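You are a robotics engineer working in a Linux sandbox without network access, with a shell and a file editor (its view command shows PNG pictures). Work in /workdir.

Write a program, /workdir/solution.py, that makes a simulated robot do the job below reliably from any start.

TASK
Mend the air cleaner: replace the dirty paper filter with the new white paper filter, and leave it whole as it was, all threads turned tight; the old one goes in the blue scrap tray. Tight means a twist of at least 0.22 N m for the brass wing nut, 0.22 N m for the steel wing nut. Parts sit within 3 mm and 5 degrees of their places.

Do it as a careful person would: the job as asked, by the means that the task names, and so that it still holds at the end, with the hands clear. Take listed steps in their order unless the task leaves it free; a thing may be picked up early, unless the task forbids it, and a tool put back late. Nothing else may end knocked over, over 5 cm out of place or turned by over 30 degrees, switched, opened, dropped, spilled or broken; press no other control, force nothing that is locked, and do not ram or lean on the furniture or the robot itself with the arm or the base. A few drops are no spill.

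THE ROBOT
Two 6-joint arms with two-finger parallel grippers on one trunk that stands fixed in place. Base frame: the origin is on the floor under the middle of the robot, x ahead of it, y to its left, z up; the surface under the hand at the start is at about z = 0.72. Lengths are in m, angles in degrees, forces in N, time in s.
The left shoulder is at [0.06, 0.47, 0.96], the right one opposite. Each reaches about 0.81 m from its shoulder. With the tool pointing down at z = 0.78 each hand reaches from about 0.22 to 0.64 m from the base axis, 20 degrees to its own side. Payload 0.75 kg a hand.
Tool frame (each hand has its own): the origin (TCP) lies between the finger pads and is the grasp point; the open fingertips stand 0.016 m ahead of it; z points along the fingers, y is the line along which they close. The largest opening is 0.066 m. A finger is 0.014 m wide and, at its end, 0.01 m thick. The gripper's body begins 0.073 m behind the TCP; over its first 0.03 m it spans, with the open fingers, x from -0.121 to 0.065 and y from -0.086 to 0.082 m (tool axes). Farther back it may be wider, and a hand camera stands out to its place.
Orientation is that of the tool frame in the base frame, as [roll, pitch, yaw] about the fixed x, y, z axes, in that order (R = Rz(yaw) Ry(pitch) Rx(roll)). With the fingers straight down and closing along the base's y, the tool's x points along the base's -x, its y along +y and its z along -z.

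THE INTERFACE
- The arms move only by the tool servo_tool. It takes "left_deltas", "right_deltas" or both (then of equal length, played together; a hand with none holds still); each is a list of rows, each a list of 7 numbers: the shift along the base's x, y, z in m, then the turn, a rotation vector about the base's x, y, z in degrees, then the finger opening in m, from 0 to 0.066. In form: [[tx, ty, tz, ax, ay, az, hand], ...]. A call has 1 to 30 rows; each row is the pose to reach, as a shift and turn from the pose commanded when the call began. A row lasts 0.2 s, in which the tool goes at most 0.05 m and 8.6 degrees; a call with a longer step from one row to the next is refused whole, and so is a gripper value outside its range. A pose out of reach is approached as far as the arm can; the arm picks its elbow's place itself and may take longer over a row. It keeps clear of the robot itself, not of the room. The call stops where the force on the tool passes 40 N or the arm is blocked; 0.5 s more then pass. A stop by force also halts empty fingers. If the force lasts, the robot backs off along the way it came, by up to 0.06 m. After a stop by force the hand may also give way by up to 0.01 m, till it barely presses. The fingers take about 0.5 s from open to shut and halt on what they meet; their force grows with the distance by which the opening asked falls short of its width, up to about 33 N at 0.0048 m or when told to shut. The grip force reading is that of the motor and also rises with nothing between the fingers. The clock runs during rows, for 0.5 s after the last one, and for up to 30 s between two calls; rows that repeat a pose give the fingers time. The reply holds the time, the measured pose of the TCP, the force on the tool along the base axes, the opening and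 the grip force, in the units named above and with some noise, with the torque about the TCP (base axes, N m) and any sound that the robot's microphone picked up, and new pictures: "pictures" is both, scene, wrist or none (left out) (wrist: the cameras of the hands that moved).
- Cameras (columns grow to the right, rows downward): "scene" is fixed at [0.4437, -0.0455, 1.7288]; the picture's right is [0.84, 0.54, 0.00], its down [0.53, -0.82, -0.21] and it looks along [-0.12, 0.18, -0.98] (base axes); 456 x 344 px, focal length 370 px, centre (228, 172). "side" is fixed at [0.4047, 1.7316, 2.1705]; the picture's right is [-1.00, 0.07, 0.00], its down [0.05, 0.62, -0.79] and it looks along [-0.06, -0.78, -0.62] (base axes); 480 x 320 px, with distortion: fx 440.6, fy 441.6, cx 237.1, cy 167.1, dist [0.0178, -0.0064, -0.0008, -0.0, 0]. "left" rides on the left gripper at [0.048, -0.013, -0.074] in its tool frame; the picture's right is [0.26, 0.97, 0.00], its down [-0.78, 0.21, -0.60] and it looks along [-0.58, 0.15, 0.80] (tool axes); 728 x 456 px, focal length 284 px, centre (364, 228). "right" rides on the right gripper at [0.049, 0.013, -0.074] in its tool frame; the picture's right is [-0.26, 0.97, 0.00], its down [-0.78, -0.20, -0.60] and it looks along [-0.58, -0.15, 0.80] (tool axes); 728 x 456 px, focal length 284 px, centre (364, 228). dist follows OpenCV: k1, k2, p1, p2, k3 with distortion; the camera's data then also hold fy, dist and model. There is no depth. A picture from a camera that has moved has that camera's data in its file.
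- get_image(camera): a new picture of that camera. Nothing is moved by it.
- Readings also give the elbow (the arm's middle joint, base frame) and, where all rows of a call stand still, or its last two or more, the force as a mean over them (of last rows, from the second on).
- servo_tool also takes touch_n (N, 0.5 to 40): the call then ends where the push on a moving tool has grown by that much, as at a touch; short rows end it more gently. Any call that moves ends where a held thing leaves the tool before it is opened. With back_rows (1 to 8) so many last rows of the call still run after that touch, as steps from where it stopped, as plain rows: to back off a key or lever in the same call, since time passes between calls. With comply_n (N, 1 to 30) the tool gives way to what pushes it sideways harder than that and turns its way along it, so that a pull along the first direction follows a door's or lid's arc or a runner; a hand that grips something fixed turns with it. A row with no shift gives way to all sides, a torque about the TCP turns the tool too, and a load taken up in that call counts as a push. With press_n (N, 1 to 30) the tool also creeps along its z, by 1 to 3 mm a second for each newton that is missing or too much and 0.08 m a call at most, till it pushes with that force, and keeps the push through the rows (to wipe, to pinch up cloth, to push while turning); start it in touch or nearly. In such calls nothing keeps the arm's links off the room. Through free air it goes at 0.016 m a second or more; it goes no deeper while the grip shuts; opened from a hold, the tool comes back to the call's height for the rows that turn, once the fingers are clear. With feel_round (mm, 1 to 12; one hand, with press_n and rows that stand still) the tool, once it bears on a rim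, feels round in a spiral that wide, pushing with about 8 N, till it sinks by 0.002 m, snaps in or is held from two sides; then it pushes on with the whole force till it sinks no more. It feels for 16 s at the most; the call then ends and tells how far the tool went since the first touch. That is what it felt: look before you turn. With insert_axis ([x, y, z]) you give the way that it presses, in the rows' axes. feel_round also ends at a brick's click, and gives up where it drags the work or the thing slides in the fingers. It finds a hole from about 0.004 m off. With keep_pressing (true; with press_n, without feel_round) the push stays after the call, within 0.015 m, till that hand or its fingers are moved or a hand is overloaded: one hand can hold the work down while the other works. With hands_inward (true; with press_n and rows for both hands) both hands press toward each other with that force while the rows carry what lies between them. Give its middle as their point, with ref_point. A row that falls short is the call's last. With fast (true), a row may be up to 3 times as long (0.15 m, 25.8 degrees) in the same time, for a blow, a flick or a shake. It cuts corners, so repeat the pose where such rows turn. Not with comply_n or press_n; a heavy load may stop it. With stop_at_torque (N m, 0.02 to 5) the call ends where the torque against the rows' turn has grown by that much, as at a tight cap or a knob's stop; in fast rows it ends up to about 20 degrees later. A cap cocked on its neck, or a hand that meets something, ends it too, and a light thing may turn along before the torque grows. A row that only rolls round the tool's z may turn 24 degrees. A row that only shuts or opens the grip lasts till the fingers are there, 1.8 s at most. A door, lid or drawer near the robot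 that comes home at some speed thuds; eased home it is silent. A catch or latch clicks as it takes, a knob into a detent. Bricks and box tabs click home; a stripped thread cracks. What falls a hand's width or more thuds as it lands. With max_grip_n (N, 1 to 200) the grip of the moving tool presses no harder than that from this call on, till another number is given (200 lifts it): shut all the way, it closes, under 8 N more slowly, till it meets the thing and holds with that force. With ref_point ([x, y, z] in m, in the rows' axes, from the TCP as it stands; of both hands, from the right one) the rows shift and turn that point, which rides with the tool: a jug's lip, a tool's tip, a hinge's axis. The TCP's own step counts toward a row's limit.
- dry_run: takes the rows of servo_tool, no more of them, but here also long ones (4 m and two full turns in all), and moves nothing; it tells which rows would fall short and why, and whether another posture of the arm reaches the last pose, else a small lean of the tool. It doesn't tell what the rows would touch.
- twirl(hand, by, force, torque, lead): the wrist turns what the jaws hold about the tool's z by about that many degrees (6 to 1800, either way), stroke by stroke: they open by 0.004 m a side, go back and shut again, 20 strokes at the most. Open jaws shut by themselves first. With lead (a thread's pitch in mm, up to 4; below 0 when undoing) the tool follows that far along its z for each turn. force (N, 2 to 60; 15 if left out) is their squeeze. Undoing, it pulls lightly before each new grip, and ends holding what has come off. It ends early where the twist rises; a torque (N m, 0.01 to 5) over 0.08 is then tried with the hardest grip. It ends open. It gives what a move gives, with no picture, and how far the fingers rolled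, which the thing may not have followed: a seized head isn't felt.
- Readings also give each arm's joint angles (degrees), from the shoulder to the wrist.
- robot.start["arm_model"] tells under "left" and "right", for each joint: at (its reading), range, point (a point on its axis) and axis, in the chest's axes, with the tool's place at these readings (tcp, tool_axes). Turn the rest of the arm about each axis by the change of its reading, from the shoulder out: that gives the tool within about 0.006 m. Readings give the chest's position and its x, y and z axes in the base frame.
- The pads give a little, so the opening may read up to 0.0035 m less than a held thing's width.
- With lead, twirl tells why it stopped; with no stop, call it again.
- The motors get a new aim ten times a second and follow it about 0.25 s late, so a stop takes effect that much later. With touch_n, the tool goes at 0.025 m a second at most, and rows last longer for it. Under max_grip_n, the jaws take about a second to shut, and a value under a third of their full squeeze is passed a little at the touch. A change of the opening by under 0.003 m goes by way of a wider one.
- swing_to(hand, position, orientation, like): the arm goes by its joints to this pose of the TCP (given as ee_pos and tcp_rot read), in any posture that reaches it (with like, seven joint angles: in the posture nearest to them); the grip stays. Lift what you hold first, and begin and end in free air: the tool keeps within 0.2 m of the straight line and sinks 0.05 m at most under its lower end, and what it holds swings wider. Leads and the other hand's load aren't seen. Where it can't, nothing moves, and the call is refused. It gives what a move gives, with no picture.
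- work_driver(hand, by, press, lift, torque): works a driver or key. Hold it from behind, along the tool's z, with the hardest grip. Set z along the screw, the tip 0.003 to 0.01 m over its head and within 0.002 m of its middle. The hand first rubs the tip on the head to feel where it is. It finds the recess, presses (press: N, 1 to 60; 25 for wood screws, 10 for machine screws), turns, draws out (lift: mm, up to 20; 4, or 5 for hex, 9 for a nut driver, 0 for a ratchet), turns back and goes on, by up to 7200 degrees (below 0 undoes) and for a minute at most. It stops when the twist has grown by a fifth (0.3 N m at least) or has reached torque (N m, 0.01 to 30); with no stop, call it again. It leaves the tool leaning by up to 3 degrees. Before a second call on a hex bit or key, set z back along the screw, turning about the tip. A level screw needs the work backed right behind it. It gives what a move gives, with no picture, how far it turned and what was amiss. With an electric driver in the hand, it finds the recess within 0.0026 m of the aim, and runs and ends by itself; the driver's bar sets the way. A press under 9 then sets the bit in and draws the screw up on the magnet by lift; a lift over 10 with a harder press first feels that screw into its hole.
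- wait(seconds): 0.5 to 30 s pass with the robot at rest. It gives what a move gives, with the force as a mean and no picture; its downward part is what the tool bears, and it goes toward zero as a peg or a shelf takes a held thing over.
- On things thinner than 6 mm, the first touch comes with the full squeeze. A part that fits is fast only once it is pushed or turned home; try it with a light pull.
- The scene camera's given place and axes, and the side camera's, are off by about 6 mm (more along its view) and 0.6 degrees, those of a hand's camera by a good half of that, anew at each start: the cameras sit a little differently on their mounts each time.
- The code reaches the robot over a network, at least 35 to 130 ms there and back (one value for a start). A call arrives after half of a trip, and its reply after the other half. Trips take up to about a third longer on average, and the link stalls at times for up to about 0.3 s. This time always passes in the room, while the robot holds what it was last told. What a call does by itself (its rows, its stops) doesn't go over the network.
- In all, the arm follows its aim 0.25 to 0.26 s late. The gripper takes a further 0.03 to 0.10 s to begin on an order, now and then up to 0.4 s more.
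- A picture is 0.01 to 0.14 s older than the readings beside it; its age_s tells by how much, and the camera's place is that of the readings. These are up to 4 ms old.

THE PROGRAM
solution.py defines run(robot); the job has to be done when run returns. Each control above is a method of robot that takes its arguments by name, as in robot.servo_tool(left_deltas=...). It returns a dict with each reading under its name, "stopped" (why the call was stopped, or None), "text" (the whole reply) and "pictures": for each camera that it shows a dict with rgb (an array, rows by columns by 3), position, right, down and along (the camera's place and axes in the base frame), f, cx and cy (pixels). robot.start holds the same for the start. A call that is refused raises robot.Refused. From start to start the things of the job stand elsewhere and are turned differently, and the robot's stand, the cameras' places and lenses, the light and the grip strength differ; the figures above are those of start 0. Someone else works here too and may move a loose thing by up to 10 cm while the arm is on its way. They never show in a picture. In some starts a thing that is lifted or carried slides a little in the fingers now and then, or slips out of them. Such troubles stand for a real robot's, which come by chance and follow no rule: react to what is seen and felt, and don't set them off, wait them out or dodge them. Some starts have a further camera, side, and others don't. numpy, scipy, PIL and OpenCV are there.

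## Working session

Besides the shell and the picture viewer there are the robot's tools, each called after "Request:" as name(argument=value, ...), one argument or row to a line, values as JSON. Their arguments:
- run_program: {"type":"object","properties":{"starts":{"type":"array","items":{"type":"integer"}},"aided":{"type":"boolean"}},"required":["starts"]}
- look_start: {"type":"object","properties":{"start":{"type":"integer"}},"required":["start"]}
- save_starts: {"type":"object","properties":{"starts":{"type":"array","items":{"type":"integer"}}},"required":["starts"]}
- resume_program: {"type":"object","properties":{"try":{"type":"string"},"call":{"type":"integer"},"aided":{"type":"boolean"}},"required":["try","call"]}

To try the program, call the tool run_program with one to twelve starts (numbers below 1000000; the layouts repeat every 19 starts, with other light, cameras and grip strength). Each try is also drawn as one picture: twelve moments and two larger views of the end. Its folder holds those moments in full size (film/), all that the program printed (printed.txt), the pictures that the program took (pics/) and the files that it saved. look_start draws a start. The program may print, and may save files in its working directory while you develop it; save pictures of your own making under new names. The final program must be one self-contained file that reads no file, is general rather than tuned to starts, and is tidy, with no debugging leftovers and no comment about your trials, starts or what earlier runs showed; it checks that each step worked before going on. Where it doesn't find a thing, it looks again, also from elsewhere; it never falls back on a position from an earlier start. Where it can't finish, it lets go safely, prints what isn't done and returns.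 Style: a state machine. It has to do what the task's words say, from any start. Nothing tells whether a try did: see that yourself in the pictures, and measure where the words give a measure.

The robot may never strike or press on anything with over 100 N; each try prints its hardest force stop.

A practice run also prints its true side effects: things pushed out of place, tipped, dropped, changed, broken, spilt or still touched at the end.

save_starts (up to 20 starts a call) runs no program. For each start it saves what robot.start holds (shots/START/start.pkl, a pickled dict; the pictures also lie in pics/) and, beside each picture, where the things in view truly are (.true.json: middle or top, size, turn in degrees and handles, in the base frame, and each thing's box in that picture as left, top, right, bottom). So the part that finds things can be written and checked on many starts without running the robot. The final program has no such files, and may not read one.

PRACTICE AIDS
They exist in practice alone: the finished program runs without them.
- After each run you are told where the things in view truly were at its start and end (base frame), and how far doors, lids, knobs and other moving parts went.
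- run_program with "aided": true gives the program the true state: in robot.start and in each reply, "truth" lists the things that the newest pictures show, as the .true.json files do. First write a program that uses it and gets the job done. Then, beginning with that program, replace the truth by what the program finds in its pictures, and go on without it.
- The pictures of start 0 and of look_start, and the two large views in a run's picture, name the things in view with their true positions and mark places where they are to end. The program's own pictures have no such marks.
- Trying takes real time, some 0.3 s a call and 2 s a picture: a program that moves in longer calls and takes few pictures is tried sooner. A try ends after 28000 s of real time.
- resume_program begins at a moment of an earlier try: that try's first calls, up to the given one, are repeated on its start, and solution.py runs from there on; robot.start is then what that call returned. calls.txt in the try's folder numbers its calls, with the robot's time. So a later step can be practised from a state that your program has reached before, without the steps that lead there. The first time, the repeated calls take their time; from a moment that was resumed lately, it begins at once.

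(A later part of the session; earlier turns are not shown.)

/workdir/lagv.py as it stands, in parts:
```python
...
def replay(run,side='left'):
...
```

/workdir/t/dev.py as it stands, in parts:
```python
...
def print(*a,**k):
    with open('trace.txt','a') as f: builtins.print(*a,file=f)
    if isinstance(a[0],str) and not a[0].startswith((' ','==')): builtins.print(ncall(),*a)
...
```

```bash
cd /workdir && cat src/b_view.py src/c_fingers.py
```

```text
# ---------------------------------------------------------------- pictures

SKIN = 0.0002


class View:
    """A picture with its camera's pose. `blind` marks the pixels covered by the robot's own fingers,
    and `screen` is whatever else is known to stand in the way."""

    def __init__(self, picture):
        self.rgb = np.ascontiguousarray(picture["rgb"][:, :, :3]).astype(np.uint8)
        axes = np.array([picture["right"], picture["down"], picture["along"]], float).T
        self.camera = Pose(picture["position"], Rotation.from_matrix(axes).as_matrix())
        self.focal = np.array([picture["f"], picture.get("fy", picture["f"])], float)
        self.centre = np.array([picture["cx"], picture["cy"]], float) - 0.5
        self.soft = cv2.GaussianBlur(self.rgb.astype(np.float32), (0, 0), 0.7)
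        self.blind = np.zeros(self.rgb.shape[:2], np.uint8)
        self.screen = Shape()
        self._slopes = {}

    def behind(self, shape, pose):
        view = copy.copy(self)
        view.screen = self.screen + shape.placed(pose)
        return view

    def project(self, points):
        local = (points - self.camera.pos) @ self.camera.rot
        return local[..., :2] / np.maximum(local[..., 2:], 1e-3) * self.focal + self.centre

    def clear(self, pixels, margin=3):
        rows, cols = self.blind.shape
        x, y = np.round(pixels[..., 0]).astype(int), np.round(pixels[..., 1]).astype(int)
        inside = (x >= margin) & (x < cols - margin) & (y >= margin) & (y < rows - margin)
        return inside & (self.blind[np.clip(y, 0, rows - 1), np.clip(x, 0, cols - 1)] == 0)

    def sample(self, pixels, image=None):
        """Values at a two-dimensional array of pixels."""
        return np.concatenate([cv2.remap(self.soft if image is None else image, rows.astype(np.float32), None,
                                         cv2.INTER_LINEAR, borderMode=cv2.BORDER_REPLICATE)
                               for rows in np.array_split(pixels, len(pixels) // 30000 + 1)])

    def share(self, points, colour):
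        """For sets of points (sets, points, 3), the share of those in view that have a colour."""
        pixels = self.project(points)
        seen = self.clear(pixels, 0)
        return (colour(*np.moveaxis(self.sample(pixels), -1, 0)) & seen).sum(1) / np.maximum(seen.sum(1), 3)

    def edge_field(self, blur):
        """Edge directions as doubled-angle vectors, of length near 1 at any clear edge."""
        if blur not in self._slopes:
            tone = cv2.GaussianBlur(np.log(self.soft + 30), (0, 0), 0.6)
            gx, gy = (cv2.Sobel(tone, cv2.CV_32F, *d, scale=1 / 8) for d in ((1, 0), (0, 1)))
            field = np.dstack([(gx * gx - gy * gy).mean(2), 2 * (gx * gy).mean(2)])
            size = np.linalg.norm(field, axis=2, keepdims=True)
            field = field / (size + 0.06 ** 2) * (self.blind == 0)[:, :, None]
            self._slopes[blur] = cv2.GaussianBlur(field.astype(np.float32), (0, 0), blur)
        return self._slopes[blur]


class Tube:
    """An upright cylinder, with a bore if one is given. `shows` names the edges that stand out."""

    def __init__(self, radius, low, high, bore=0.0, shows="top foot sides bore"):
        self.radius, self.low, self.high, self.bore, self.shows = radius, low, high, bore, shows.split()

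    def edges(self, eye):
        """Points on the edges as seen from the eye, and the edges' directions."""
        rings = {"top": (self.radius, self.high), "foot": (self.radius, self.low),
                 "bore": (self.bore, self.high), "depth": (self.bore, self.low)}
        found = [circle(*rings[name]) for name in self.shows if name in rings and rings[name][0] > 0]
        distance = np.hypot(*eye[:2])
        if "sides" in self.shows and distance > 1.1 * self.radius:
            for side in (-1, 1):
                angle = np.arctan2(eye[1], eye[0]) + side * np.arccos(self.radius / distance)
                foot = self.radius * np.array([np.cos(angle), np.sin(angle), 0])
                found.append(line(foot + UP * self.low, foot + UP * self.high))
        return found

    def hides(self, points, eye):
        ray = eye - points
        rise = np.where(np.abs(ray[:, 2]) < 1e-9, 1e-9, ray[:, 2])
        ends = np.sort(np.clip((np.array([[self.low + SKIN], [self.high - SKIN]]) - points[:, 2]) / rise, 0, 1), axis=0)
        nearest = -(points[:, :2] * ray[:, :2]).sum(1) / np.maximum((ray[:, :2] ** 2).sum(1), 1e-12)
        shares = np.vstack([ends, np.clip(nearest, *ends)])
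        gaps = np.linalg.norm(points[:, :2] + shares[:, :, None] * ray[:, :2], axis=2)
        margin = np.where(shares * np.linalg.norm(ray, axis=1) > 0.012, 0.0008, -SKIN)
        in_bore = np.all(gaps[:2] < self.bore - margin[:2], axis=0) & (self.bore > 0)
        return (ends[1] > ends[0]) & (gaps[2] < self.radius + margin[2]) & ~in_bore


class Dome:
    """A rounded shoulder, given as rings of (radius, height). Only its outline stands out."""

    def __init__(self, *rings):
        self.radii, self.heights = np.array(rings).T

    def edges(self, eye):
        out, along = circle(1.0, 0)
        widest = np.argmax((self.radii - (out @ eye)[:, None]) / np.maximum(eye[2] - self.heights, 1e-3), axis=1)
        return [(out * self.radii[widest, None] + UP * self.heights[widest, None], along)]

    def hides(self, points, eye):
        return np.any([Tube(radius - 2 * SKIN, self.heights[0], height).hides(points, eye)
                       for radius, height in zip(self.radii[1:], self.heights[1:])], axis=0)


class Slab:
    """A convex polygon, its corners in counter-clockwise order, drawn out between two heights."""

    def __init__(self, corners, low, high):
        corners = np.asarray(corners, float)
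        self.bottom, self.top = (np.column_stack([corners, np.full(len(corners), z)]) for z in (low, high))
        self.normals = np.vstack([unit(np.cross(np.roll(self.top, -1, 0) - self.top, UP)), UP, -UP])
        self.offsets = np.r_[(self.normals[:-2] * self.top).sum(1), high, -low]

    def edges(self, eye):
        """Points on the slab's outline as seen from the eye, and the outline's directions."""
        *sides, top, bottom = self.normals @ eye > self.offsets
        found = []
        for i, side in enumerate(sides):
            for face, corners in ((top, self.top), (bottom, self.bottom)):
                if face != side:
                    found.append(line(corners[i], corners[(i + 1) % len(sides)]))
            if side != sides[i - 1]:
                found.append(line(self.bottom[i], self.top[i]))
        return found

    def hides(self, points, eye):
        outside = points @ self.normals.T - self.offsets + SKIN
        leaving = (eye - points) @ self.normals.T
        shares = -outside / np.where(np.abs(leaving) < 1e-12, 1e-12, leaving)
        return np.where(leaving < 0, shares, 0).max(1).clip(0) < np.where(leaving >= 0, shares, 1).min(1)


def line(a, b, count=None):
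    count = count or int(np.clip(np.linalg.norm(b - a) / 0.0017, 2, 14))
    return a + (b - a) * ((np.arange(count) + 0.5) / count)[:, None], np.tile(unit(b - a), (count, 1))


def circle(radius, z, count=None):
    count = count or (16 if radius < 0.0055 else 32 if radius < 0.015 else 64)
    angles = np.linspace(0, 2 * np.pi, count, endpoint=False)
    out = np.column_stack([np.cos(angles), np.sin(angles), 0 * angles])
    return out * radius + UP * z, np.cross(UP, out)


class Shape:
    """Named solids, each with its pose, that may hide each other."""

    def __init__(self, *pieces):
        self.pieces = [(name, solid, pose[0] if pose else Pose()) for name, solid, *pose in pieces]

    def __add__(self, other):
        return Shape(*self.pieces, *other.pieces)

    def placed(self, pose):
        return Shape(*[(name, solid, pose @ own) for name, solid, own in self.pieces])

    @property
    def names(self):
        return [name for name, _, _ in self.pieces]

    def edges(self, eye, names=None):
        found = [(pose.at(points), along @ pose.rot.T)
                 for name, solid, pose in self.pieces if names is None or name in names
                 for points, along in solid.edges(pose.inverse().at(eye))]
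        return [np.concatenate(column) for column in zip(*found)]

    def hides(self, points, eye):
        hidden = np.zeros(len(points), bool)
        for _, solid, pose in self.pieces:
            hidden |= solid.hides(pose.inverse().at(points), pose.inverse().at(eye))
        return hidden


def trace(view, shape, pose, parts=None):
    """A shape's visible edge points in the base frame, and their directions."""
    eye = pose.inverse().at(view.camera.pos)
    points, along = shape.edges(eye, parts)
    keep = ~shape.hides(points, eye) & ~view.screen.hides(pose.at(points), view.camera.pos)
    return pose.at(points[keep]), along[keep] @ pose.rot.T


def picture_normals(view, points, along):
    pixels = view.project(points)
    tangent = unit(view.project(points + along * 1e-4) - pixels)
    return pixels, tangent[..., ::-1] * [1, -1]


def nearest_edges(view, pixels, normals, reach):
    """For each pixel, the distance along its normal to the best edge, and that edge's clearness."""
    t = np.arange(-reach - 1, reach + 1.01, 0.5)
    line = pixels[:, None] + t[None, :, None] * normals[:, None]
    side = (normals[:, ::-1] * [1, -1])[:, None]
    profile = sum(view.sample(line + side * s) for s in (-1.2, 0, 1.2)) / 3
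    slope = np.linalg.norm(profile[:, 2:] - profile[:, :-2], axis=2)
    before, here, after = slope[:, :-2], slope[:, 1:-1], slope[:, 2:]
    strength = here / (profile[:, 2:-2].mean(2) + 30)
    score = ((here >= before) & (here > after) & view.clear(line[:, 2:-2], 1)) * strength / (strength + 0.1)
    k = np.argmax(score * np.exp(-0.5 * (t[2:-2] / (0.8 * reach)) ** 2), axis=1)
    pick = np.arange(len(k)), k
    bend = np.minimum(before[pick] - 2 * here[pick] + after[pick], -1e-6)
    offset = t[2:-2][k] + 0.5 * np.clip(0.5 * (before[pick] - after[pick]) / bend, -1, 1)
    return offset, np.clip(score[pick] * 3 - 0.25, 0, 1)


def fit(view, shape, pose, pivot, shift_sd, turn_sd, reaches=(5, 3, 2, 2), parts=None, prior=None):
    """Moves a shape onto the picture's edges. The spreads (m, degrees; one value or one for each of
    the shape's own axes) say how far it may stray from the prior pose. Returns the pose and its
    support: the share of its points that lie on an edge."""
    prior = prior or pose
    spread = np.r_[np.broadcast_to(shift_sd, 3), np.radians(np.broadcast_to(turn_sd, 3))] + 1e-7
    support = 0.0
    for reach in reaches:
        points, along = trace(view, shape, pose, parts)
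        pixels, normals = picture_normals(view, points, along)
        seen = view.clear(pixels)
        if seen.sum() < 6:
            return pose, 0.0
        points, pixels, normals = points[seen], pixels[seen], normals[seen]
        offset, clearness = nearest_edges(view, pixels, normals, reach)
        arm = points - pose.at(pivot)
        motions = list(prior.rot.T) + [np.cross(axis, arm) for axis in prior.rot.T]
        slopes = np.column_stack([((view.project(points + m * 1e-5) - pixels) * normals).sum(1) * 1e5
                                  for m in motions])
        strayed = np.r_[(pose.at(pivot) - prior.at(pivot)) @ prior.rot,
                        turn_vector(pose.rot @ prior.rot.T) @ prior.rot]
        step = np.zeros(6)
        for width in np.geomspace(reach, max(0.6, reach / 4), 5):
            weight = clearness / (1 + ((offset - slopes @ step) / width) ** 2) ** 2
            step = np.linalg.solve((slopes.T * weight) @ slopes + np.diag(spread ** -2.0),
                                   (slopes.T * weight) @ offset - strayed / spread ** 2)
        pose = pose.turned(turn(prior.rot @ step[3:]), pose.at(pivot)).shifted(prior.rot @ step[:3])
        support = float(np.mean((np.abs(offset - slopes @ step) < 1.0) & (clearness > 0.2)))
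    return pose, support


def best_of(fits, enough=0.88):
    """The best of a series of (pose, support), which is broken off at one that is good enough."""
    best = None, 0.0
    for pose, support in fits:
        if support > best[1]:
            best = pose, support
        if support > enough:
            break
    return best


def agreement(view, points, along, blur):
    """How well sets of edge points (sets, points, 3) lie along the picture's edges, one score a set."""
    pixels, normals = picture_normals(view, points, along)
    doubled = np.stack([normals[..., 0] ** 2 - normals[..., 1] ** 2, 2 * normals[..., 0] * normals[..., 1]], -1)
    return ((view.sample(pixels, view.edge_field(blur)) * doubled).sum(-1) * view.clear(pixels, 0)).mean(1)


def grid(*axes):
    return np.stack(np.meshgrid(*axes, indexing="ij"), -1).reshape(-1, len(axes))


def span(half, step):
    count = int(np.ceil(half / step))
    return np.arange(-count, count + 1) * step


def best_shifts(view, shape, pose, shifts, parts=None, blur=1.5):
    """The shape at each of the shifts, best first, with its score."""
    points, along = trace(view, shape, pose, parts)
    if len(points) == 0:
        return shifts, np.zeros(len(shifts))
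    scores = agreement(view, points[None] + shifts[:, None], along[None], blur)
    order = np.argsort(-scores)
    return shifts[order], scores[order]


def likely_poses(view, shape, pose, shifts, apart, parts=None, count=3):
    """The few shifts of a pose in which a shape lies best on the picture's edges, some way apart."""
    ranked = best_shifts(view, shape, pose, shifts, parts)[0]
    for _ in range(count):
        if len(ranked):
            yield pose.shifted(ranked[0])
            ranked = ranked[np.linalg.norm(ranked - ranked[0], axis=1) > apart]


def sight_shifts(view, point, across, depth, depth_step=0.004):
    """A grid of shifts across and along the line of sight to a point, about two pixels apart."""
    sight = point - view.camera.pos
    step = 2.0 * np.linalg.norm(sight) / view.focal[0]
    axes = tilt_onto(view.camera.axis, sight) @ view.camera.rot
    return grid(span(across, step), span(across, step), span(depth, depth_step)) @ axes.T


def best_turn(view, shape, pose, pivot, degrees, parts, blur=1.5):
    """The pose, turned about the pivot by up to so many degrees, in which the parts fit best."""
    points, along = trace(view, shape, pose, parts)
    if len(points) == 0:
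        return pose
    centre = pose.at(pivot)
    vectors = np.radians(grid(span(degrees, 0.7), span(degrees, 0.7), span(degrees, 1.5))) @ pose.rot.T
    turns = Rotation.from_rotvec(vectors).as_matrix().transpose(0, 2, 1)
    scores = agreement(view, (points - centre) @ turns + centre, along @ turns, blur)
    return pose.turned(turns[np.argmax(scores)].T, centre)


# ---------------------------------------------------------------- the robot's own fingers

TIP_Z = 0.0163
TIP_NEAR_X, TIP_FAR_X = 0.0072, -0.0026


class Fingers:
    """The fingers' edges that a hand camera sees."""

    def __init__(self, opening):
        self.opening = opening

    def edges(self, eye):
        found = []
        for side in (-1, 1):
            near = np.array([TIP_NEAR_X, side * self.opening / 2, TIP_Z])
            far = np.array([TIP_FAR_X, side * self.opening / 2, TIP_Z])
            found.append(line(0.9 * near + 0.1 * far, 0.1 * near + 0.9 * far, 8))
            back = np.array([-0.361, side * 0.1, -1])
            found.append(line(far + back * 0.002, far + back * 0.04, 16))
            near, back = near + [0, side * 0.0021, 0], np.array([0.2045, side * 0.429, -1])
            found.append(line(near + back * 0.002, near + back * 0.028, 16))
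        return found

    def hides(self, points, eye):
        return np.zeros(len(points), bool)


def finger_mask(view, tool, opening):
    """The pixels that the fingers cover, with a small margin."""
    mask = np.zeros(view.blind.shape, np.uint8)
    for side in (-1, 1):
        corners = np.array([[TIP_NEAR_X, 0, TIP_Z], [TIP_FAR_X, 0, TIP_Z], [TIP_NEAR_X, 0.0021, TIP_Z],
                            [-0.0315, 0.008, -0.064], [0.012, 0, -0.02], [0.0146, 0.0176, -0.02],
                            [0.022, 0.004, -0.025], [0.024, 0.035, -0.032], [0.02, 0.06, -0.05],
                            [0.01, 0.0, -0.06], [0.0, 0.06, -0.06]])
        pixels = view.project(tool.at((corners + [0, opening / 2, 0]) * [1, side, 1]))
        for piece in (pixels[[0, 1, 2, 3, 4, 5, 9]], pixels[3:]):
            cv2.fillConvexPoly(mask, cv2.convexHull(np.clip(piece, -4000, 4000).astype(np.int32)), 1)
    return cv2.dilate(mask, np.ones((5, 5), np.uint8))


def find_fingers(view, tool, opening):
    """Where the fingers show in a hand camera's picture, as the pose of the tool; None if unclear."""
    shape = Shape(("fingers", Fingers(opening)))
    shifts, _ = best_shifts(view, shape, tool, sight_shifts(view, tool.at([0, 0, 0.012]), 0.012, 0.018, 0.0015),
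                            blur=1.0)
    eye = tool.inverse().at(view.camera.pos)
    pose, support = fit(view, shape, tool.shifted(shifts[0]), eye, 0.005, 0.3)
    return pose if support > 0.7 else None
```

```bash
cd /workdir && cat src/d_things.py; cat t/dev.py devh.py mk.sh ed.py tr.sh tq.sh lg.py lagv.py off.py vv.py; ls runs t
```

```text
# ---------------------------------------------------------------- the things of the job

BENCH_Z = 0.72
STUD_TOP = 0.181


def wooden(r, g, b):
    return (r > 110) & (r > 0.99 * g) & (r < 1.35 * g) & (r > 1.04 * b) & (g > 0.98 * b) & (g < 1.65 * b)


def grey(r, g, b):
    return np.maximum(r, b) < 1.35 * np.minimum(g, np.minimum(r, b)) + 8


def dark(r, g, b):
    return grey(r, g, b) & (g < 150)


def blue(r, g, b):
    return (b > 1.25 * r + 8) & (b > 1.1 * g)


def orange(r, g, b):
    return (r > 1.5 * g) & (r > 1.6 * b) & (r > 120)


def rusty(r, g, b):
    return (r > 1.18 * g) & (g < 1.3 * b) & (r < 2 * g)


def yellow(r, g, b):
    return (g > 1.4 * b) & (r < 1.5 * g)


@dataclass(eq=False)
class Thing:
    """What a thing looks like. Its origin is the middle of its underside."""
    name: str
    shape: Shape
    radius: float
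    height: float
    rings: list  # the solids that look the same however it is turned
    paints: list  # (radius, height, colour, least share) of circles of known colour on or round it
    is_round: bool = True

    def painted(self, view, pose, shifts, count=None):
        """For each shift of the pose, whether the (first so many) colours are right, and by how much."""
        shares = np.array([view.share(pose.at(circle(radius, z, 16)[0]) + shifts[:, None], colour) - least
                           for radius, z, colour, least in self.paints[:count]])
        return shares.min(0) >= 0, shares.mean(0)


@dataclass(eq=False)
class Part(Thing):
    """A loose part of the cleaner. `seat` and `gate` are heights of its origin over the bench."""
    seat: float = 0.0  # where it belongs
    gate: float = 0.0  # where it first fits closely on its way down
    mouth: float = 0.0  # the height on the part of the opening that fits there
    play: float = 0.0  # how far off the middle that opening may be
    pad: float = 0.0  # the height on the part at which the finger pads take it
    width: float = 0.0
    opening: float = 0.066
    squeeze: float = 200.0
    pitch: float = 0.0
    travel: float = 0.0  # the length of thread between resting on the stud and tight


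def oblong(x, y):
    return np.array([[1, 1], [-1, 1], [-1, -1], [1, -1]]) * [x, y]


def wing_nut(radius, height, bore):
    wing = Slab([(0.0074, 0.0026), (0.0148, 0.0052), (0.0187, 0.0121), (0.0167, 0.0174), (0.0094, 0.0168),
                 (0.0055, 0.009)], -0.0018, 0.0018)
    upright = turn([np.pi / 2, 0, 0])
    return Shape(("boss", Tube(radius, 0, height, bore)), ("wings", wing, Pose(rot=upright)),
                 ("wings", wing, Pose(rot=about_z(180) @ upright)))


def paper_filter(name, colour):
    shape = Shape(("sole", Tube(0.029, 0, 0.004, shows="top foot")),
                  ("pleats", Tube(0.0213, 0.004, 0.058, shows="sides")),
                  ("cap", Tube(0.0227, 0.058, 0.06, 0.0046, "top bore")))
    return Part(name, shape, 0.029, 0.06, ["cap"], [(0.014, 0.06, colour, 0.6)],
                seat=0.066, gate=0.124, mouth=0.057, play=0.0024, pad=0.054, width=0.0445, squeeze=16)


BASE = Thing(
    "air cleaner", Shape(("plate", Slab(oblong(0.08, 0.06), 0, 0.0124)),
                         ("flange", Tube(0.0451, 0.062, 0.07, 0.0411, "top bore")),
                         ("floor", Tube(0.0445, 0.062, 0.066, shows="")),
                         ("spigot", Tube(0.011, 0.066, 0.074, shows="top foot")),
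                         ("stud", Tube(0.0039, 0.074, 0.137, shows="sides")),
                         ("stud", Tube(0.0029, 0.137, 0.1798, shows="sides")),
                         ("tip", Tube(0.0019, 0.1798, STUD_TOP, shows="top"))),
    0.046, STUD_TOP, ["flange", "tip"], [(0.043, 0.07, grey, 0.5), (0.115, 0, wooden, 0.3)], is_round=False)
TRAY = Thing(
    "scrap tray", Shape(("walls", Slab(oblong(0.064, 0.054), 0, 0.03))),
    0.075, 0.03, [], [(0.025, 0.015, blue, 0.8), (0.048, 0.02, blue, 0.7), (0.095, 0, wooden, 0.4)], is_round=False)
COVER = Part(
    "cover", Shape(("skirt", Tube(0.0398, 0, 0.08, shows="sides")),
                   ("skirt", Dome((0.0398, 0), (0.0397, 0.08), (0.0365, 0.0873))),
                   ("lid", Tube(0.0365, 0.08, 0.0873, shows="top")),
                   ("knob", Tube(0.0199, 0.0896, 0.1014, shows="top foot sides")),
                   ("hole", Tube(0.01, 0.1, 0.102, 0.0038, "bore"))),
    0.04, 0.102, ["lid", "knob"], [(0.029, 0.088, dark, 0.7)],
    seat=0.066, gate=0.096, mouth=0.085, play=0.0018, pad=0.1, width=0.0394)
SLEEVE = Part(
    "foam sleeve", Shape(("foam", Tube(0.0289, 0, 0.044, 0.0236, "top foot sides bore depth"))),
    0.029, 0.044, ["foam"], [(0.0263, 0.044, yellow, 0.6)],
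    seat=0.07, gate=0.126, play=0.0009, pad=0.036, width=0.057, squeeze=14)
STEEL_NUT = Part(
    "steel wing nut", wing_nut(0.0071, 0.0086, 0.0033), 0.019, 0.018, ["boss"],
    [(0.0052, 0.0086, grey, 0.4), (0.026, 0, wooden, 0.2)], is_round=False,
    seat=0.168, gate=STUD_TOP, play=0.0013, pad=0.0115, width=0.013, opening=0.046, pitch=0.001, travel=0.007)
BRASS_NUT = Part(
    "brass wing nut", wing_nut(0.0079, 0.0092, 0.0043), 0.019, 0.018, ["boss"],
    [(0.0061, 0.0092, yellow, 0.4), (0.026, 0, wooden, 0.2)], is_round=False,
    seat=0.126, gate=STUD_TOP, play=0.0022, pad=0.0115, width=0.0147, opening=0.046, pitch=0.00125, travel=0.0078)
OLD_FILTER = paper_filter("dirty filter", rusty)
NEW_FILTER = paper_filter("new filter", orange)


def best_yaw(view, shape, pose, shifts, parts=None, step=10):
    """The pose, shifted and turned about its own axis, in which a shape lies best on the picture's edges."""
    tries = []
    for yaw in np.arange(-90, 90, step):
        turned = pose @ Pose(rot=about_z(yaw))
        ranked, scores = best_shifts(view, shape, turned, shifts, parts)
        tries.append((scores[0], turned.shifted(ranked[0])))
    return max(tries, key=lambda entry: entry[0])[1]


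def find_standing(view, thing, guess, reach, sink=0.003):
    """Looks for a thing that stands within reach of a guess, its height known to within `sink`.
    Returns its pose, or None."""
    top = np.array([0, 0, thing.height])
    step = 1.5 * np.linalg.norm(guess.at(top) - view.camera.pos) / view.focal[0]
    shifts = grid(span(reach, step), span(reach, step), [0]) @ guess.rot.T
    shifts = shifts[view.clear(view.project(guess.at(top) + shifts))]
    if len(shifts) == 0:
        return None
    right, scores = thing.painted(view, guess, shifts)
    shifts, scores = shifts[right], 0.3 * scores[right]
    if thing.rings and len(shifts):
        points, along = thing.shape.edges(UP, thing.rings)
        scores += agreement(view, guess.at(points) + shifts[:, None], along[None] @ guess.rot.T, 1.5)
    found = []
    while len(shifts) and len(found) < 6:
        pose = guess.shifted(shifts[np.argmax(scores)])
        others = np.linalg.norm(shifts - shifts[np.argmax(scores)], axis=1) > 0.6 * thing.radius
        shifts, scores = shifts[others], scores[others]
        near = sight_shifts(view, pose.at(top), (2 if thing.rings else 5) * step, 2 * sink, max(sink, 0.003))
        if thing.is_round:
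            pose = pose.shifted(best_shifts(view, thing.shape, pose, near)[0][0])
        else:
            pose = best_yaw(view, thing.shape, pose, near)
        pose, support = fit(view, thing.shape, pose, top, (0.01, 0.01, sink), (1.2, 1.2, 8), reaches=(3, 3, 2, 2))
        found.append((support * thing.painted(view, pose, np.zeros((1, 3)))[0][0], pose))
        if found[-1][0] > 0.8:
            break
    support, pose = max(found, key=lambda entry: entry[0], default=(0, None))
    return pose if support > 0.6 else None


def locate(view, shape, guess, pivot, across, tilt, parts=None, rings=None):
    """Fits of a shape that is at most `across` m and `tilt` degrees from a guess, the likeliest first. Given rings
    round the pivot, it finds those first and then swings the rest into place."""
    near = sight_shifts(view, guess.at(pivot), across, min(across, 0.03), max(0.002, across / 6))
    for pose in likely_poses(view, shape, guess, near, across / 3, rings or parts):
        if rings:
            pose, _ = fit(view, shape, pose, pivot, 0.01, 0.01, (4, 3), rings)
            pose = best_turn(view, shape, pose, pivot, tilt, parts)
        yield fit(view, shape, pose, pivot, across / 2, tilt / 2, (4, 3, 2, 2), parts, prior=guess)
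# ---- tracing
_T0=time.time(); _JOB=[None]
import builtins
def print(*a,**k):
    with open('trace.txt','a') as f: builtins.print(*a,file=f)
    if isinstance(a[0],str) and not a[0].startswith((' ','==')): builtins.print(ncall(),*a)
def _mm(v): return np.round(np.asarray(v)*1000,1)
TN={'steel wing nut':'steel','brass wing nut':'brass','cover':'cover','foam sleeve':'foam','dirty filter':'dirty','new filter':'white'}
def tline(L,names=None):
    b=truth(L,'cleaner base'); out=[]
    for k,n in TN.items():
        t=truth(L,n)
        if t and (names is None or k in names):
            c=np.array(t['centre']); rel=b is not None and np.linalg.norm(c[:2]-b['centre'][:2])<0.03
            out.append(f"{n}{'@' if rel else ' '}{np.round((c[:2]-(b['centre'][:2] if rel else 0))*1000).astype(int)} z{round((t['foot_top_z'][0]-0.72)*1000)} t{t.get('tilt')}"+(f" y{t.get('yaw')}" if 'nut' in k else ''))
    if b and 'truth' in L.readings: out.append(f"base {b['centre'][:2]} y{b['yaw']}")
    return ' | '.join(out)
def _wrap(cls,name,after):
    f=getattr(cls,name)
    def g(self,*a,**k):
        n=ncall(); t=time.process_time()
        try: r=f(self,*a,**k)
        except Trouble:
            after(self,'TROUBLE',n,a,k); raise
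        after(self,r,n,a,k); return r
    setattr(cls,name,g)
_fit=fit; _SUP=[]
def fit(*a,**k):
    r=_fit(*a,**k); _SUP.append(round(r[1],2)); return r
def _sups():
    s=list(_SUP); _SUP.clear(); return ' '.join(map(str,s if len(s)<12 else s[:4]+['..',len(s),'..']+s[-5:]))
_look=Hand.look; _VIEWS=[]
def _look2(self):
    v=_look(self); self._n=ncall(); return v
Hand.look=_look2
def _seth(self,view):
    n=len(_SUP); _sh0(self,view); best=max(_SUP[n:]); _SUP[n:]=[f'H{best}/{len(_SUP)-n}']
_sh0=Hand.see_hold; Hand.see_hold=_seth
def _sep(self,*a):
    n=len(_SUP); r=_sp0(self,*a); best=max(_SUP[n:]); _SUP[n:]=[f'{a[2].name[0]}{best}'+('' if r else '!')]; return r
_sp0=Cleaner.see_part; Cleaner.see_part=_sep
def _rec(h,items): 
    _VIEWS.append((h._n,h.side,h.pose.pos,h.pose.rot,h.mount.pos,h.mount.rot,h.read('width'),items)); pickle.dump(_VIEWS,open('views.pkl','wb'))
def _it(t,P): return (_named(t),P.pos,P.rot)
def _insp(c,r,n,a,k):
    h=a[0]
    print(f" {ncall()} inspect {'ok' if isinstance(r,View) else r} site {_mm(c.pose.pos)} y{c.pose.yaw:.1f} sag {np.degrees(h.sag).round(1)}",' '.join(f"{p.name[:5]}{_mm(c.parts[p].pos)}" for p in c.showing),
      (f"HELD {_mm((c.pose.inverse()@h.held).pos)} tilt {_mm(c.pose.rot.T@h.held.axis*0.0573)[:2]} hold {_mm(h.hold.pos)}" if h.part else ''),_sups())
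    if 'truth' in h.link.readings: print('        T',tline(h.link))
    _rec(h,[_it(BASE,c.pose)]+[_it(p,c.place_of(p)) for p in c.showing]+([_it(h.part,h.held)] if h.part else []))
_wrap(Cleaner,'inspect',_insp)
def _sob(j,r,n,a,k):
    print(f" {ncall()} bench {r if r=='TROUBLE' else (_mm(r.pos),round(r.yaw))}",_sups(),'T',tline(j.link,[j.part.name])); _rec(j.hand,[_it(j.part,j.bench.standing[j.part])])
_wrap(Job,'see_on_bench',_sob)
def _sh(h,r,n,a,k):
    if r=='TROUBLE' or not a[0].screen.pieces:
        print(f" {ncall()} hold {r or ''} {_mm(h.hold.pos)} ax {np.degrees(h.hold.axis[:2]).round(1)} w {h.read('width')}",_sups(),'T',tline(h.link,[h.part.name])); _rec(h,[_it(h.part,h.held)])
_wrap(Hand,'see_hold',_sh)
_wrap(Arm,'trim',lambda s,r,n,a,k: print(f" {ncall()} trim {ncall()-n} rounds left {_mm(s.steps_to(a[0],a[1])[1])}"))
_wrap(Arm,'slide',lambda s,r,n,a,k: print(f" {ncall()} slide {r} off {_mm(s.pose.pos-a[0].pos)} F {s.read('contact_force')}"+(f" h {_JOB[0].height*1000:.1f}" if s.part else '')))
_wrap(Arm,'dip',lambda s,r,n,a,k: print(f" {ncall()} dip F {s.read('contact_force')} h {_JOB[0].height*1000:.1f} at {_mm((_JOB[0].cleaner.pose.inverse()@s.pose).at(a[0]))}"))
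_wrap(Arm,'grip',lambda s,r,n,a,k: print(f" {ncall()} grip {a} w {s.read('width')} f {s.read('gripper_force')}"))
_wrap(Job,'turn_to',lambda j,r,n,a,k: print(f" {ncall()} turn {r} roll {j.hand.angles[5]:.1f} tw {j.hand.twist:.2f} w {j.hand.read('width')} at {_mm(j.hand.pose.pos-j.cleaner.pose.pos)} F {j.hand.read('contact_force')}"))
def _cr(j,r,n,a,k): print(f" {ncall()} creep {r} idle {a[0]:.2f}",[(round(-o[j.hand.side+'_joint angles'][6]*j.hand.outward,1),o[j.hand.side+'_moment'][2]) for _,_,o in LOG[n-CALL0[0]:] if o])
_wrap(Job,'creep',_cr)
_wrap(Cleaner,'bears',lambda s,r,n,a,k: print(f' {ncall()} bears {a[1].name} {r}',_sups()))
_wrap(Job,'seek',lambda s,r,n,a,k: print(f' {ncall()} seek {a[1].name}',r if r=='TROUBLE' else _mm(r.pos),_sups()))
_step=Job.step
def _step2(self):
    _JOB[0]=self; tag=f"{ncall()}_{self.state.name}"
    print(f"== {ncall()} {self.state.name} {self.part.name if self.part else ''} sim {self.link.readings['time_s']:.0f} real {time.time()-_T0:.0f}",flush=True)
    if self.state not in (State.LEAVE,): ckpt(tag,self)
    was=self.state; _step(self)
    if was is State.CHOOSE and self.plan: p=self.plan; print('   plan',p.hand.side,'lean',p.lean,'take',round(wrap(p.take.heading)),p.take.spot,'leave',round(wrap(p.leave.heading)),p.leave.spot)
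    savelog()
Job.step=_step2
def resume(robot,run,name,stop=None):
    job=restore(robot,run,name)
    while job.state is not State.END and not (stop and stop(job)): job.step()


# ======== development harness
import pickle, time, os
np.set_printoptions(precision=4,suppress=True,linewidth=200,legacy='1.25')
LOG=[]; CALL0=[0]
_call=Link.call
def _logged(self,name,**k):
    try: o=_call(self,name,**k)
    except Trouble:
        LOG.append((name,k,None)); raise
    LOG.append((name,k,{a:b for a,b in o.items() if a!='pictures'})); return o
Link.call=_logged
def ncall(): return CALL0[0]+len(LOG)
def extra(o): return ' | '.join(l for l in o['text'].split('\n') if not l.startswith(('left_','right_','time_s','chest','left joints','right joints')))
def show(a,tag=''):
    print(ncall(),tag,a.read('ee_pos'),a.read('tcp_rot'),'F',a.read('contact_force'),'M',a.read('moment'),'w',a.read('width'),a.read('gripper_force'),'j7',a.read('joint angles')[6],extra(a.link.readings))
def perr(P,G): return np.round((P.pos-G.pos)*1000,1),np.round(np.degrees(turn_vector(P.rot@G.rot.T)),1)
def savelog(): pickle.dump(LOG,open('log.pkl','wb'))
Link.__getstate__=lambda s:{'readings':{k:v for k,v in s.readings.items() if k!='pictures'}}
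_G=globals()
def _named(o):
    for n,v in _G.items():
        if v is o and not n.startswith('_'): return n
class _P(pickle.Pickler):
    def persistent_id(s,o):
        if isinstance(o,Enum): return 'State.'+o.name
        if isinstance(o,Thing) or (callable(o) and getattr(o,'__module__','')==_G['__name__'] and hasattr(o,'__name__')): return _named(o)
class _U(pickle.Unpickler):
    def persistent_load(s,n): return eval(n,_G)
def ckpt(name,obj):
    with open(f'ck_{name}.pkl','wb') as f: _P(f).dump((ncall(),obj))
def restore(robot,run,name):
    import glob
    n,obj=_U(open(glob.glob(f'/workdir/runs/{run}*/ck_{name}.pkl')[0],'rb')).load(); CALL0[0]=n
    L=obj['L'] if isinstance(obj,dict) else obj.link
    L.robot=robot; return obj
def truth(L,name):
    for t in L.readings.get('truth',[]):
        if name in t['name']: return t
def ptruth(L,*names):
    for n in names:
        t=truth(L,n)
        if t: print('     truth',t['name'],t.get('centre'),'yaw',t.get('yaw'),'tilt',t.get('tilt'),t.get('size'),t.get('foot_top_z'))
#!/bin/bash
# usage: mk.sh tail.py
cd /workdir; cat src/*.py devh.py "$@" > solution.py; python3 -m py_compile solution.py && echo built
def sub(f,a,b,n=1):
    s=open(f).read(); assert s.count(a)>=1,(f,a); open(f,'w').write(s.replace(a,b) if n==0 else s.replace(a,b,n))
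def between(f,a,b,new):
    s=open(f).read(); i=s.index(a); k=s.index(b,i) if b else len(s); open(f,'w').write(s[:i]+new+s[k:])
A,B,C,D,F,G,H,I,J=['src/'+n+'.py' for n in 'a_base b_view c_fingers d_things f_arm g_eye h_world i_plan j_job'.split()]
#!/bin/bash
# tr.sh run from to [width]
cd /workdir; awk -v a=${2:-0} -v b=${3:-99999} '{n=($1=="==")?$2:$1; if (n ~ /^[0-9]+$/) cur=n+0; if (cur>=a && cur<=b) print}' runs/$1*/trace.txt | sed 's/  */ /g; s/\[ /[/g; s/ \]/]/g' | cut -c1-${4:-230}
#!/bin/bash
# compact trace: truth lines reduced to the parts on the stud
cd /workdir; ./tr.sh $1 $2 $3 400 | grep -v ' turn False' | python3 -c "
import sys,re
for l in sys.stdin:
    l=l.rstrip()
    if l.startswith(' T '):
        k=[x.strip() for x in l[3:].split('|') if '@' in x]
        if k and '$4'!='n': print('    T',' | '.join(k))
    else: print(re.sub(r'site \[.*?\] y\S+ sag \[.*?\] ','',l).replace('array','')[:200])"
import pickle,sys,glob,numpy as np
np.set_printoptions(precision=4,suppress=True,linewidth=200)
run=sys.argv[1]; a,b=int(sys.argv[2]),int(sys.argv[3])
d=glob.glob(f'/workdir/runs/{run}*')[0]
L=pickle.load(open(d+'/log.pkl','rb')); off=int(sys.argv[4]) if len(sys.argv)>4 else 0
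side='left'
for i,(n,k,o) in enumerate(L,1+off):
    side='right' if 'right_deltas' in k or k.get('hand')=='right' or k.get('camera')=='right' else 'left' if 'left_deltas' in k or k.get('hand')=='left' or k.get('camera')=='left' else side
    if a<=i<=b:
        if o is None: print(i,n,'REFUSED'); continue
        if n=='get_image': print(i,'pic',k['camera']); continue
        rows=k.get(side+'_deltas'); 
        ex=' | '.join(l for l in o['text'].split('\n') if not l.startswith(('left_','right_','time_s','chest','left joints','right joints','truth')))
        print(i,n[:5],side[0],(len(rows),(np.array(rows[-1])*[1e3,1e3,1e3,1,1,1,1e3]).round(1).tolist()) if rows else '',(np.array(o[side+'_ee_pos'])*1000).round(1).tolist(),'F',o[side+'_contact_force'],'M',o[side+'_moment'][2],'w',o[side+'_width'],o[side+'_gripper_force'],'t',o['time_s'],ex[:140] if n!='get_image' else '')
from vdev import *
import sys
exec(open('src/f_arm.py').read())
def replay(run,side='left'):
    d=glob.glob(f'runs/{run}*')[0]; log=pickle.load(open(d+'/log.pkl','rb')); ch=Chain(start_dict(0),side); aim=None; out=[]; q0=None
    for n,(name,k,o) in enumerate(log):
        if o is None or side+'_ee_pos' not in o: continue
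        q=ch.inverse(tool_of(o,side))
        if name=='swing_to' and k['hand']==side: aim=Pose(k['position'],Rotation.from_euler('xyz',k['orientation'],degrees=True).as_matrix())
        elif name=='servo_tool' and side+'_deltas' in k and aim is not None:
            r=k[side+'_deltas'][-1]; aim=Pose(aim.pos+r[:3],turn(np.radians(r[3:6]))@aim.rot)
            if o['stopped']: aim=tool_of(o,side)
        else: continue
        c=ch.inverse(aim); out.append((n+1,c,q,o))
    return out
if __name__=='__main__':
    R=replay(sys.argv[1]); np.set_printoptions(formatter={'float':lambda x:f'{x:6.2f}'})
    for (n,c,q,o),(_,c0,q0,_) in zip(R[1:],R): print(n,'dc',c-c0,'dq',q-q0,'lag',c-q)
# offline environment: src + harness
import glob,sys
exec(''.join(open(f).read() for f in sorted(glob.glob('/workdir/src/*.py'))))
exec(open('/workdir/devh.py').read())
class FakeRobot:
    Refused=RuntimeError
    def __init__(s,i): s.start=pickle.load(open(f'/workdir/shots/{i%19}/start.pkl','rb'))
def load(run,name):
    import re
    i=int(re.search(r'start(\d+)',run).group(1))
    n,obj=_U(open(glob.glob(f'/workdir/runs/{run}/ck_{name}.pkl')[0],'rb')).load(); obj.link.robot=FakeRobot(i); return obj
def bench_pic(job,sc=2,marks=()):
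    b=job.bench; im=np.zeros((*b.bare.shape,3),np.uint8)
    im[b.heights>0.03]=(200,100,0); im[b.heights>0.05]=(90,90,90); im[b.heights>0.2]=(0,0,200); im[b.bare]=(120,200,230); im[b.bare&(b.heights>0)]=(80,150,170)
    im=cv2.resize(im,None,fx=sc,fy=sc,interpolation=cv2.INTER_NEAREST)
    def px(p): return (int((p[1]-b.YS[0])/b.CELL*sc+sc/2),int((p[0]-b.XS[0])/b.CELL*sc+sc/2))
    cv2.circle(im,px(job.cleaner.pose.pos),int(0.045/b.CELL*sc),(255,255,255),1)
    cv2.polylines(im,[np.array([px(p) for p in job.tray.at(np.c_[oblong(.064,.054),np.zeros(4)])])],True,(0,255,0),1)
    for p,P in b.standing.items(): cv2.circle(im,px(P.pos),int(p.radius/b.CELL*sc),(0,128,255),1)
    for p,r,c in marks: cv2.circle(im,px(p),max(1,int(r/b.CELL*sc)),c,-1 if r<0.004 else 1)
    return im[::-1,::-1].copy()
# vv.py run calls(comma) cols box scale : overlay of recorded fits
exec(open('/workdir/off.py').read())
import json
from mont import mont
from ov import gam
def picfile(run,n,off=0):
    d=glob.glob(f'/workdir/runs/{run}*')[0]; L=pickle.load(open(d+'/log.pkl','rb'))
    off=pickle.load(open(d+'/views.pkl','rb')) and off
    k=sum(1 for e in L[:n-off] if e[0]=='get_image')
    fs=[f for f in sorted(glob.glob(d+'/pics/*.png')) if not os.path.basename(f).startswith('000')]
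    return fs[k-1]
def loadpic(f):
    j=json.load(open(f[:-4]+'.json')); j['rgb']=cv2.imread(f)[:,:,::-1].copy(); return j
def recs(run): return pickle.load(open(glob.glob(f'/workdir/runs/{run}*')[0]+'/views.pkl','rb'))
def getview(run,n,off=0):
    r=[r for r in recs(run) if r[0]==n][-1]; v=View(loadpic(picfile(run,n,off))); v.tool=Pose(r[2],r[3]); v.camera=v.tool@Pose(r[4],r[5]); v.blind=finger_mask(v,v.tool,r[6]); v.width=r[6]
    return v,[(eval(a),Pose(b,c)) for a,b,c in r[7]]
def draw(view,items,box=None,sc=2,g=0.6,dots=True):
    im=gam(view.rgb[:,:,::-1],g).copy()
    x0,y0,x1,y1=box or (0,0,im.shape[1],im.shape[0])
    im=cv2.resize(im[y0:y1,x0:x1],None,fx=sc,fy=sc,interpolation=cv2.INTER_CUBIC)
    for i,((t,pose),col) in enumerate(zip(items,[(0,0,255),(0,255,0),(255,0,255),(255,255,0),(0,128,255)]*3)):
        v=view
        for k,(t2,p2) in enumerate(items):
            if k!=i: v=v.behind(t2.shape,p2)
        P,_=trace(v,t.shape,pose); U=view.project(P)
        for u in U[view.clear(U)]:
            if dots: cv2.circle(im,(int((u[0]-x0+.5)*sc*16-8),int((u[1]-y0+.5)*sc*16-8)),16,col,-1,cv2.LINE_AA,4)
    return im
if __name__=='__main__':
    run=sys.argv[1]; ns=list(map(int,sys.argv[2].split(','))); cols=int(sys.argv[3])
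    box=list(map(int,sys.argv[4].split(','))) if len(sys.argv)>4 and sys.argv[4]!='-' else None; sc=float(sys.argv[5]) if len(sys.argv)>5 else 1
    off=int(sys.argv[6]) if len(sys.argv)>6 else 0
    cv2.imwrite('/workdir/tmp/a.png',mont([draw(*getview(run,n,off),box,sc) for n in ns],cols,[str(n) for n in ns]))
runs:
002_start0
003_start0
004_start4
005_start4
006_start4
007_start14
007_start17
007_start4
007_start9
008_start4
009_start4
010_start4
011_start9
012_start9
013_start9
014_start9
015_start9
016_start9
017_start9
018_start9
019_start9
020_start9
021_start9
022_start4
022_start5
022_start9
023_start9
025_start1
026_start0
026_start1
026_start12
026_start13
026_start14
026_start15
026_start17
026_start18
026_start2
026_start5
026_start6
026_start9
027_start0
027_start5
027_start6
028_start0
028_start5
028_start6
029_start0
029_start1
029_start14

t:
dev.py
scr.py
t1.py
t10.py
t11.py
t12.py
t2.py
t3.py
t4.py
t5.py
t6.py
t7.py
t8.py
t9.py
```

```bash
cd /workdir && grep -n "==\|:" runs/029_start0/trace.txt | grep -v "^.*T " | cut -c1-140 | head -80; ./tr.sh 029_start0 480 515 200
```

```text
1:== 0 SURVEY  sim 0 real 0
8:== 12 CHOOSE  sim 37 real 65
10:== 12 GRASP steel wing nut sim 37 real 66
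21:== 33 UNSCREW steel wing nut sim 74 real 129
39:== 66 LIFT_OFF steel wing nut sim 178 real 359
44:== 71 SET_DOWN steel wing nut sim 182 real 373
50:== 87 CHOOSE steel wing nut sim 201 real 405
52:== 87 GRASP cover sim 201 real 405
63:== 101 LIFT_OFF cover sim 228 real 453
68:== 122 SET_DOWN cover sim 248 real 494
74:== 139 CHOOSE cover sim 267 real 535
76:== 139 GRASP foam sleeve sim 267 real 536
87:== 153 LIFT_OFF foam sleeve sim 293 real 583
96:== 179 SET_DOWN foam sleeve sim 320 real 645
102:== 196 CHOOSE foam sleeve sim 340 real 681
104:== 196 GRASP brass wing nut sim 340 real 682
115:== 207 UNSCREW brass wing nut sim 369 real 732
132:== 238 LIFT_OFF brass wing nut sim 466 real 924
137:== 249 SET_DOWN brass wing nut sim 476 real 949
143:== 266 CHOOSE brass wing nut sim 498 real 997
145:== 266 GRASP dirty filter sim 498 real 997
156:== 290 LIFT_OFF dirty filter sim 542 real 1067
161:== 311 SET_DOWN dirty filter sim 563 real 1111
167:== 328 CHOOSE dirty filter sim 581 real 1148
169:== 328 PICK_UP new filter sim 581 real 1149
178:== 346 PUT_ON new filter sim 606 real 1182
196:== 379 CHECK new filter sim 644 real 1250
199:== 380 CHOOSE new filter sim 644 real 1255
201:== 380 PICK_UP brass wing nut sim 644 real 1256
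210:== 400 PUT_ON brass wing nut sim 672 real 1292
219:== 419 TIGHTEN brass wing nut sim 698 real 1337
237:== 495 CHECK brass wing nut sim 875 real 1712
240:== 496 CHOOSE brass wing nut sim 875 real 1717
242:== 496 PICK_UP foam sleeve sim 875 real 1717
248:PICK_UP: the fingers do not get down beside the foam sleeve
249:== 509 RECOVER foam sleeve sim 897 real 1743
251:== 512 SURVEY foam sleeve sim 901 real 1746
259:== 524 CHOOSE foam sleeve sim 923 real 1778
261:== 524 PICK_UP foam sleeve sim 923 real 1778
270:== 542 PUT_ON foam sleeve sim 944 real 1806
288:== 574 CHECK foam sleeve sim 982 real 1877
291:== 575 CHOOSE foam sleeve sim 982 real 1882
293:== 575 PICK_UP cover sim 982 real 1882
302:== 588 PUT_ON cover sim 999 real 1911
323:== 623 CHECK cover sim 1038 real 2003
326:== 624 CHOOSE cover sim 1038 real 2007
328:== 624 PICK_UP steel wing nut sim 1038 real 2008
337:== 640 PUT_ON steel wing nut sim 1059 real 2046
345:== 651 TIGHTEN steel wing nut sim 1075 real 2083
361:== 707 CHECK steel wing nut sim 1255 real 2537
364:== 708 CHOOSE steel wing nut sim 1255 real 2541
366:== 708 LEAVE  sim 1255 real 2541
 492 creep True idle 0.07 [(60.0, 0.22), (61.4, 0.29), (62.8, 0.32), (63.8, 0.37), (65.2, 0.3), (66.5, 0.31), (67.9, 0.27), (69.3, 0.28), (71.2, 0.29), (72.5, 0.31), (74.0, 0.29), (75.4, 0.28), (76.7,
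 494 grip (0.046,) w 0.0457 f 0.1
== 495 CHECK brass wing nut sim 875 real 1712
 496 inspect ok site [405.6 49. 718.] y-92.6 sag [-1.7 0. 0.] new f[0.7 0.6 65.5] brass[0.1 -0. 125.7] 0.91 0.94 n0.85 b0.86
 T steel [401 203] z0 t0 y-13.0 | brass@[0 0] z126 t0 y90.0 | cover [551 113] z0 t0 | dirty [390 -130] z4 t0 | white@[0 -1] z66 t0 | base [0.406, 0.05] y-90.0
== 496 CHOOSE brass wing nut sim 875 real 1717
 plan left lean 20 take 129 [0.5227 0.2481 0.72] leave 104 None
== 496 PICK_UP foam sleeve sim 875 real 1717
 500 bench (array([523.1, 248.3, 717.1]), 0) 0.92 T foam [524 248] z0 t0 | base [0.406, 0.05] y-90.0
 502 bench (array([522.3, 248.1, 718.1]), 0) 0.94 T foam [524 248] z0 t0 | base [0.406, 0.05] y-90.0
 504 bench (array([522.5, 247.8, 718.3]), 0) 0.96 T foam [524 248] z0 t0 | base [0.406, 0.05] y-90.0
 505 trim 1 rounds left [2. 0.4 0.5]
 509 slide True off [3.5 -3.6 11.] F [-8.7, 2.5, 4.1]
PICK_UP: the fingers do not get down beside the foam sleeve
== 509 RECOVER foam sleeve sim 897 real 1743
 511 grip (0.066,) w 0.0657 f 0.1
== 512 SURVEY foam sleeve sim 901 real 1746
```

```bash
cd /workdir && cat > lagw.py <<'EOF'
from lagv import *
run,side,a,b=sys.argv[1],sys.argv[2],int(sys.argv[3]),int(sys.argv[4])
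R=replay(run,side); np.set_printoptions(formatter={'float':lambda x:f'{x:5.2f}'},linewidth=250)
for (n,c,q,o),(_,c0,q0,_) in zip(R[1:],R):
    if a<=n<=b: print(n,'q',q.round(0).astype(int),'dc',c-c0,'dq',q-q0,'lag',c-q,'Fz',o[side+'_contact_force'][2])
EOF
python3 lagw.py 029_start0 left 488 512
```

```text
488 q [-50  56  48   0  77  80] dc [ 0.00  0.00  0.00 -0.00  0.00  0.85] dq [-0.00  0.00 -0.01  0.00  0.01  0.80] lag [-0.22 -0.05  0.09  0.74 -0.00  2.66] Fz -0.9
489 q [-50  56  48   0  77  81] dc [ 0.00  0.00  0.00 -0.00  0.00  0.96] dq [-0.00  0.01 -0.01  0.00  0.01  0.90] lag [-0.22 -0.05  0.10  0.74 -0.01  2.72] Fz -0.5
490 q [-50  56  48  -1  77  82] dc [ 0.00  0.00  0.00 -0.00  0.00  0.66] dq [ 0.04 -0.01  0.02 -0.10 -0.02  0.86] lag [-0.26 -0.04  0.08  0.84  0.00  2.52] Fz 0.7
491 q [-50  56  48  -1  77  82] dc [ 0.00  0.00  0.00 -0.00  0.00  0.50] dq [-0.00  0.00 -0.00  0.00  0.00  0.30] lag [-0.26 -0.05  0.08  0.84 -0.00  2.73] Fz -0.4
492 q [-50  56  48  -1  77  83] dc [ 0.00  0.00  0.00 -0.00  0.00  0.95] dq [-0.00  0.01 -0.02  0.00  0.02  1.10] lag [-0.26 -0.05  0.10  0.84 -0.02  2.57] Fz 0.2
493 q [-50  56  48  -1  77  82] dc [ 0.26 -1.27 -0.49 -0.93 -0.13 -2.55] dq [ 0.18  0.00  0.00 -0.52  0.02 -0.80] lag [-0.18 -1.32 -0.39  0.44 -0.17  0.82] Fz -6.4
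494 q [-50  56  48  -1  77  82] dc [ 0.00  0.00  0.00  0.00  0.00  0.00] dq [-0.04 -0.09  0.06 -0.19 -0.11 -0.19] lag [-0.15 -1.24 -0.45  0.63 -0.06  1.01] Fz -4.5
495 q [-50  53  43  -2  82  81] dc [ 0.27 -2.89 -4.04 -0.97  5.58 -1.44] dq [ 0.07 -2.27 -4.54 -0.75  5.33 -1.39] lag [ 0.06 -1.87  0.05  0.41  0.18  0.96] Fz -6.5
497 q [-42  41  54   0  76  -4] dc [ 8.76 -13.24 13.68 -0.62 -7.69 -83.66] dq [ 7.85 -12.38 11.04  1.59 -5.46 -84.65] lag [ 0.97 -2.72  2.69 -1.80 -2.05  1.95] Fz 1.7
498 q [-31  35  65  -4  68 -93] dc [11.07 -7.09 12.43 -3.02 -11.68 -88.73] dq [11.35 -6.19 10.52 -3.32 -8.60 -88.83] lag [ 0.69 -3.62  4.60 -1.50 -5.13  2.06] Fz 1.4
499 q [ -22   39   79  -12   46 -145] dc [ 7.82  7.87 13.01 -6.59 -21.97 -52.72] dq [ 8.47  4.39 14.66 -8.20 -22.31 -51.92] lag [ 0.04 -0.13  2.96  0.12 -4.79  1.25] Fz 4.8
501 q [ -22   44   81  -13   39 -143] dc [-0.20  5.39  1.82 -1.88 -7.02  2.75] dq [-0.04  5.11  1.84 -1.39 -6.54  2.01] lag [-0.13  0.14  2.94 -0.37 -5.26  1.99] Fz 3.5
503 q [ -23   46   82  -14   36 -142] dc [-0.08  2.29  0.74 -1.04 -2.87  1.39] dq [-0.13  2.06  1.18 -1.11 -3.23  1.32] lag [-0.08  0.38  2.50 -0.30 -4.90  2.05] Fz 4.6
505 q [ -23   46   83  -13   35 -141] dc [ 0.00  0.00 -0.00  1.93  0.00  0.00] dq [-0.09 -0.05  0.45  1.38 -0.48  0.66] lag [ 0.01  0.43  2.05  0.25 -4.43  1.39] Fz 3.0
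506 q [ -23   47   83  -13   37 -141] dc [-0.00  0.56  0.00 -0.77  2.16  0.23] dq [-0.03  0.61 -0.16  0.05  2.04 -0.37] lag [ 0.04  0.38  2.21 -0.56 -4.31  1.99] Fz 2.7
507 q [ -23   48   83  -14   37 -141] dc [ 0.11  0.95 -0.00 -0.33 -0.90  0.41] dq [ 0.05  0.79  0.06 -0.56 -0.55  0.61] lag [ 0.10  0.54  2.14 -0.33 -4.66  1.79] Fz 3.9
508 q [ -23   49   80  -14   36 -140] dc [ 0.00  0.97 -2.68 -0.34 -0.88  0.42] dq [ 0.13  1.24 -2.40 -0.49 -0.40  0.64] lag [-0.03  0.27  1.86 -0.19 -5.14  1.57] Fz 3.8
509 q [ -23   50   80  -14   36 -140] dc [ 0.03  0.99 -0.10 -0.36 -0.86  0.43] dq [-0.01  0.91 -0.07 -0.28 -0.82  0.34] lag [ 0.01  0.34  1.83 -0.26 -5.18  1.67] Fz 4.1
510 q [ -23   50   79  -14   39 -140] dc [-0.03 -1.45 -1.64  0.27  4.58 -1.06] dq [ 0.04  0.01 -1.07 -0.12  3.10 -0.24] lag [-0.05 -1.12  1.27  0.13 -3.70  0.84] Fz -3.1
511 q [ -23   50   79  -14   39 -140] dc [ 0.00  0.00  0.00  0.00  0.00  0.00] dq [-0.00 -0.00 -0.07  0.02  0.07 -0.03] lag [-0.05 -1.12  1.33  0.10 -3.76  0.87] Fz -3.5
512 q [ -23   46   76  -13   48 -143] dc [ 0.12 -5.15 -2.46  1.36  8.36 -2.54] dq [-0.03 -3.77 -3.43  1.37  9.12 -3.12] lag [ 0.10 -2.49  2.31  0.10 -4.52  1.45] Fz -7.2
```

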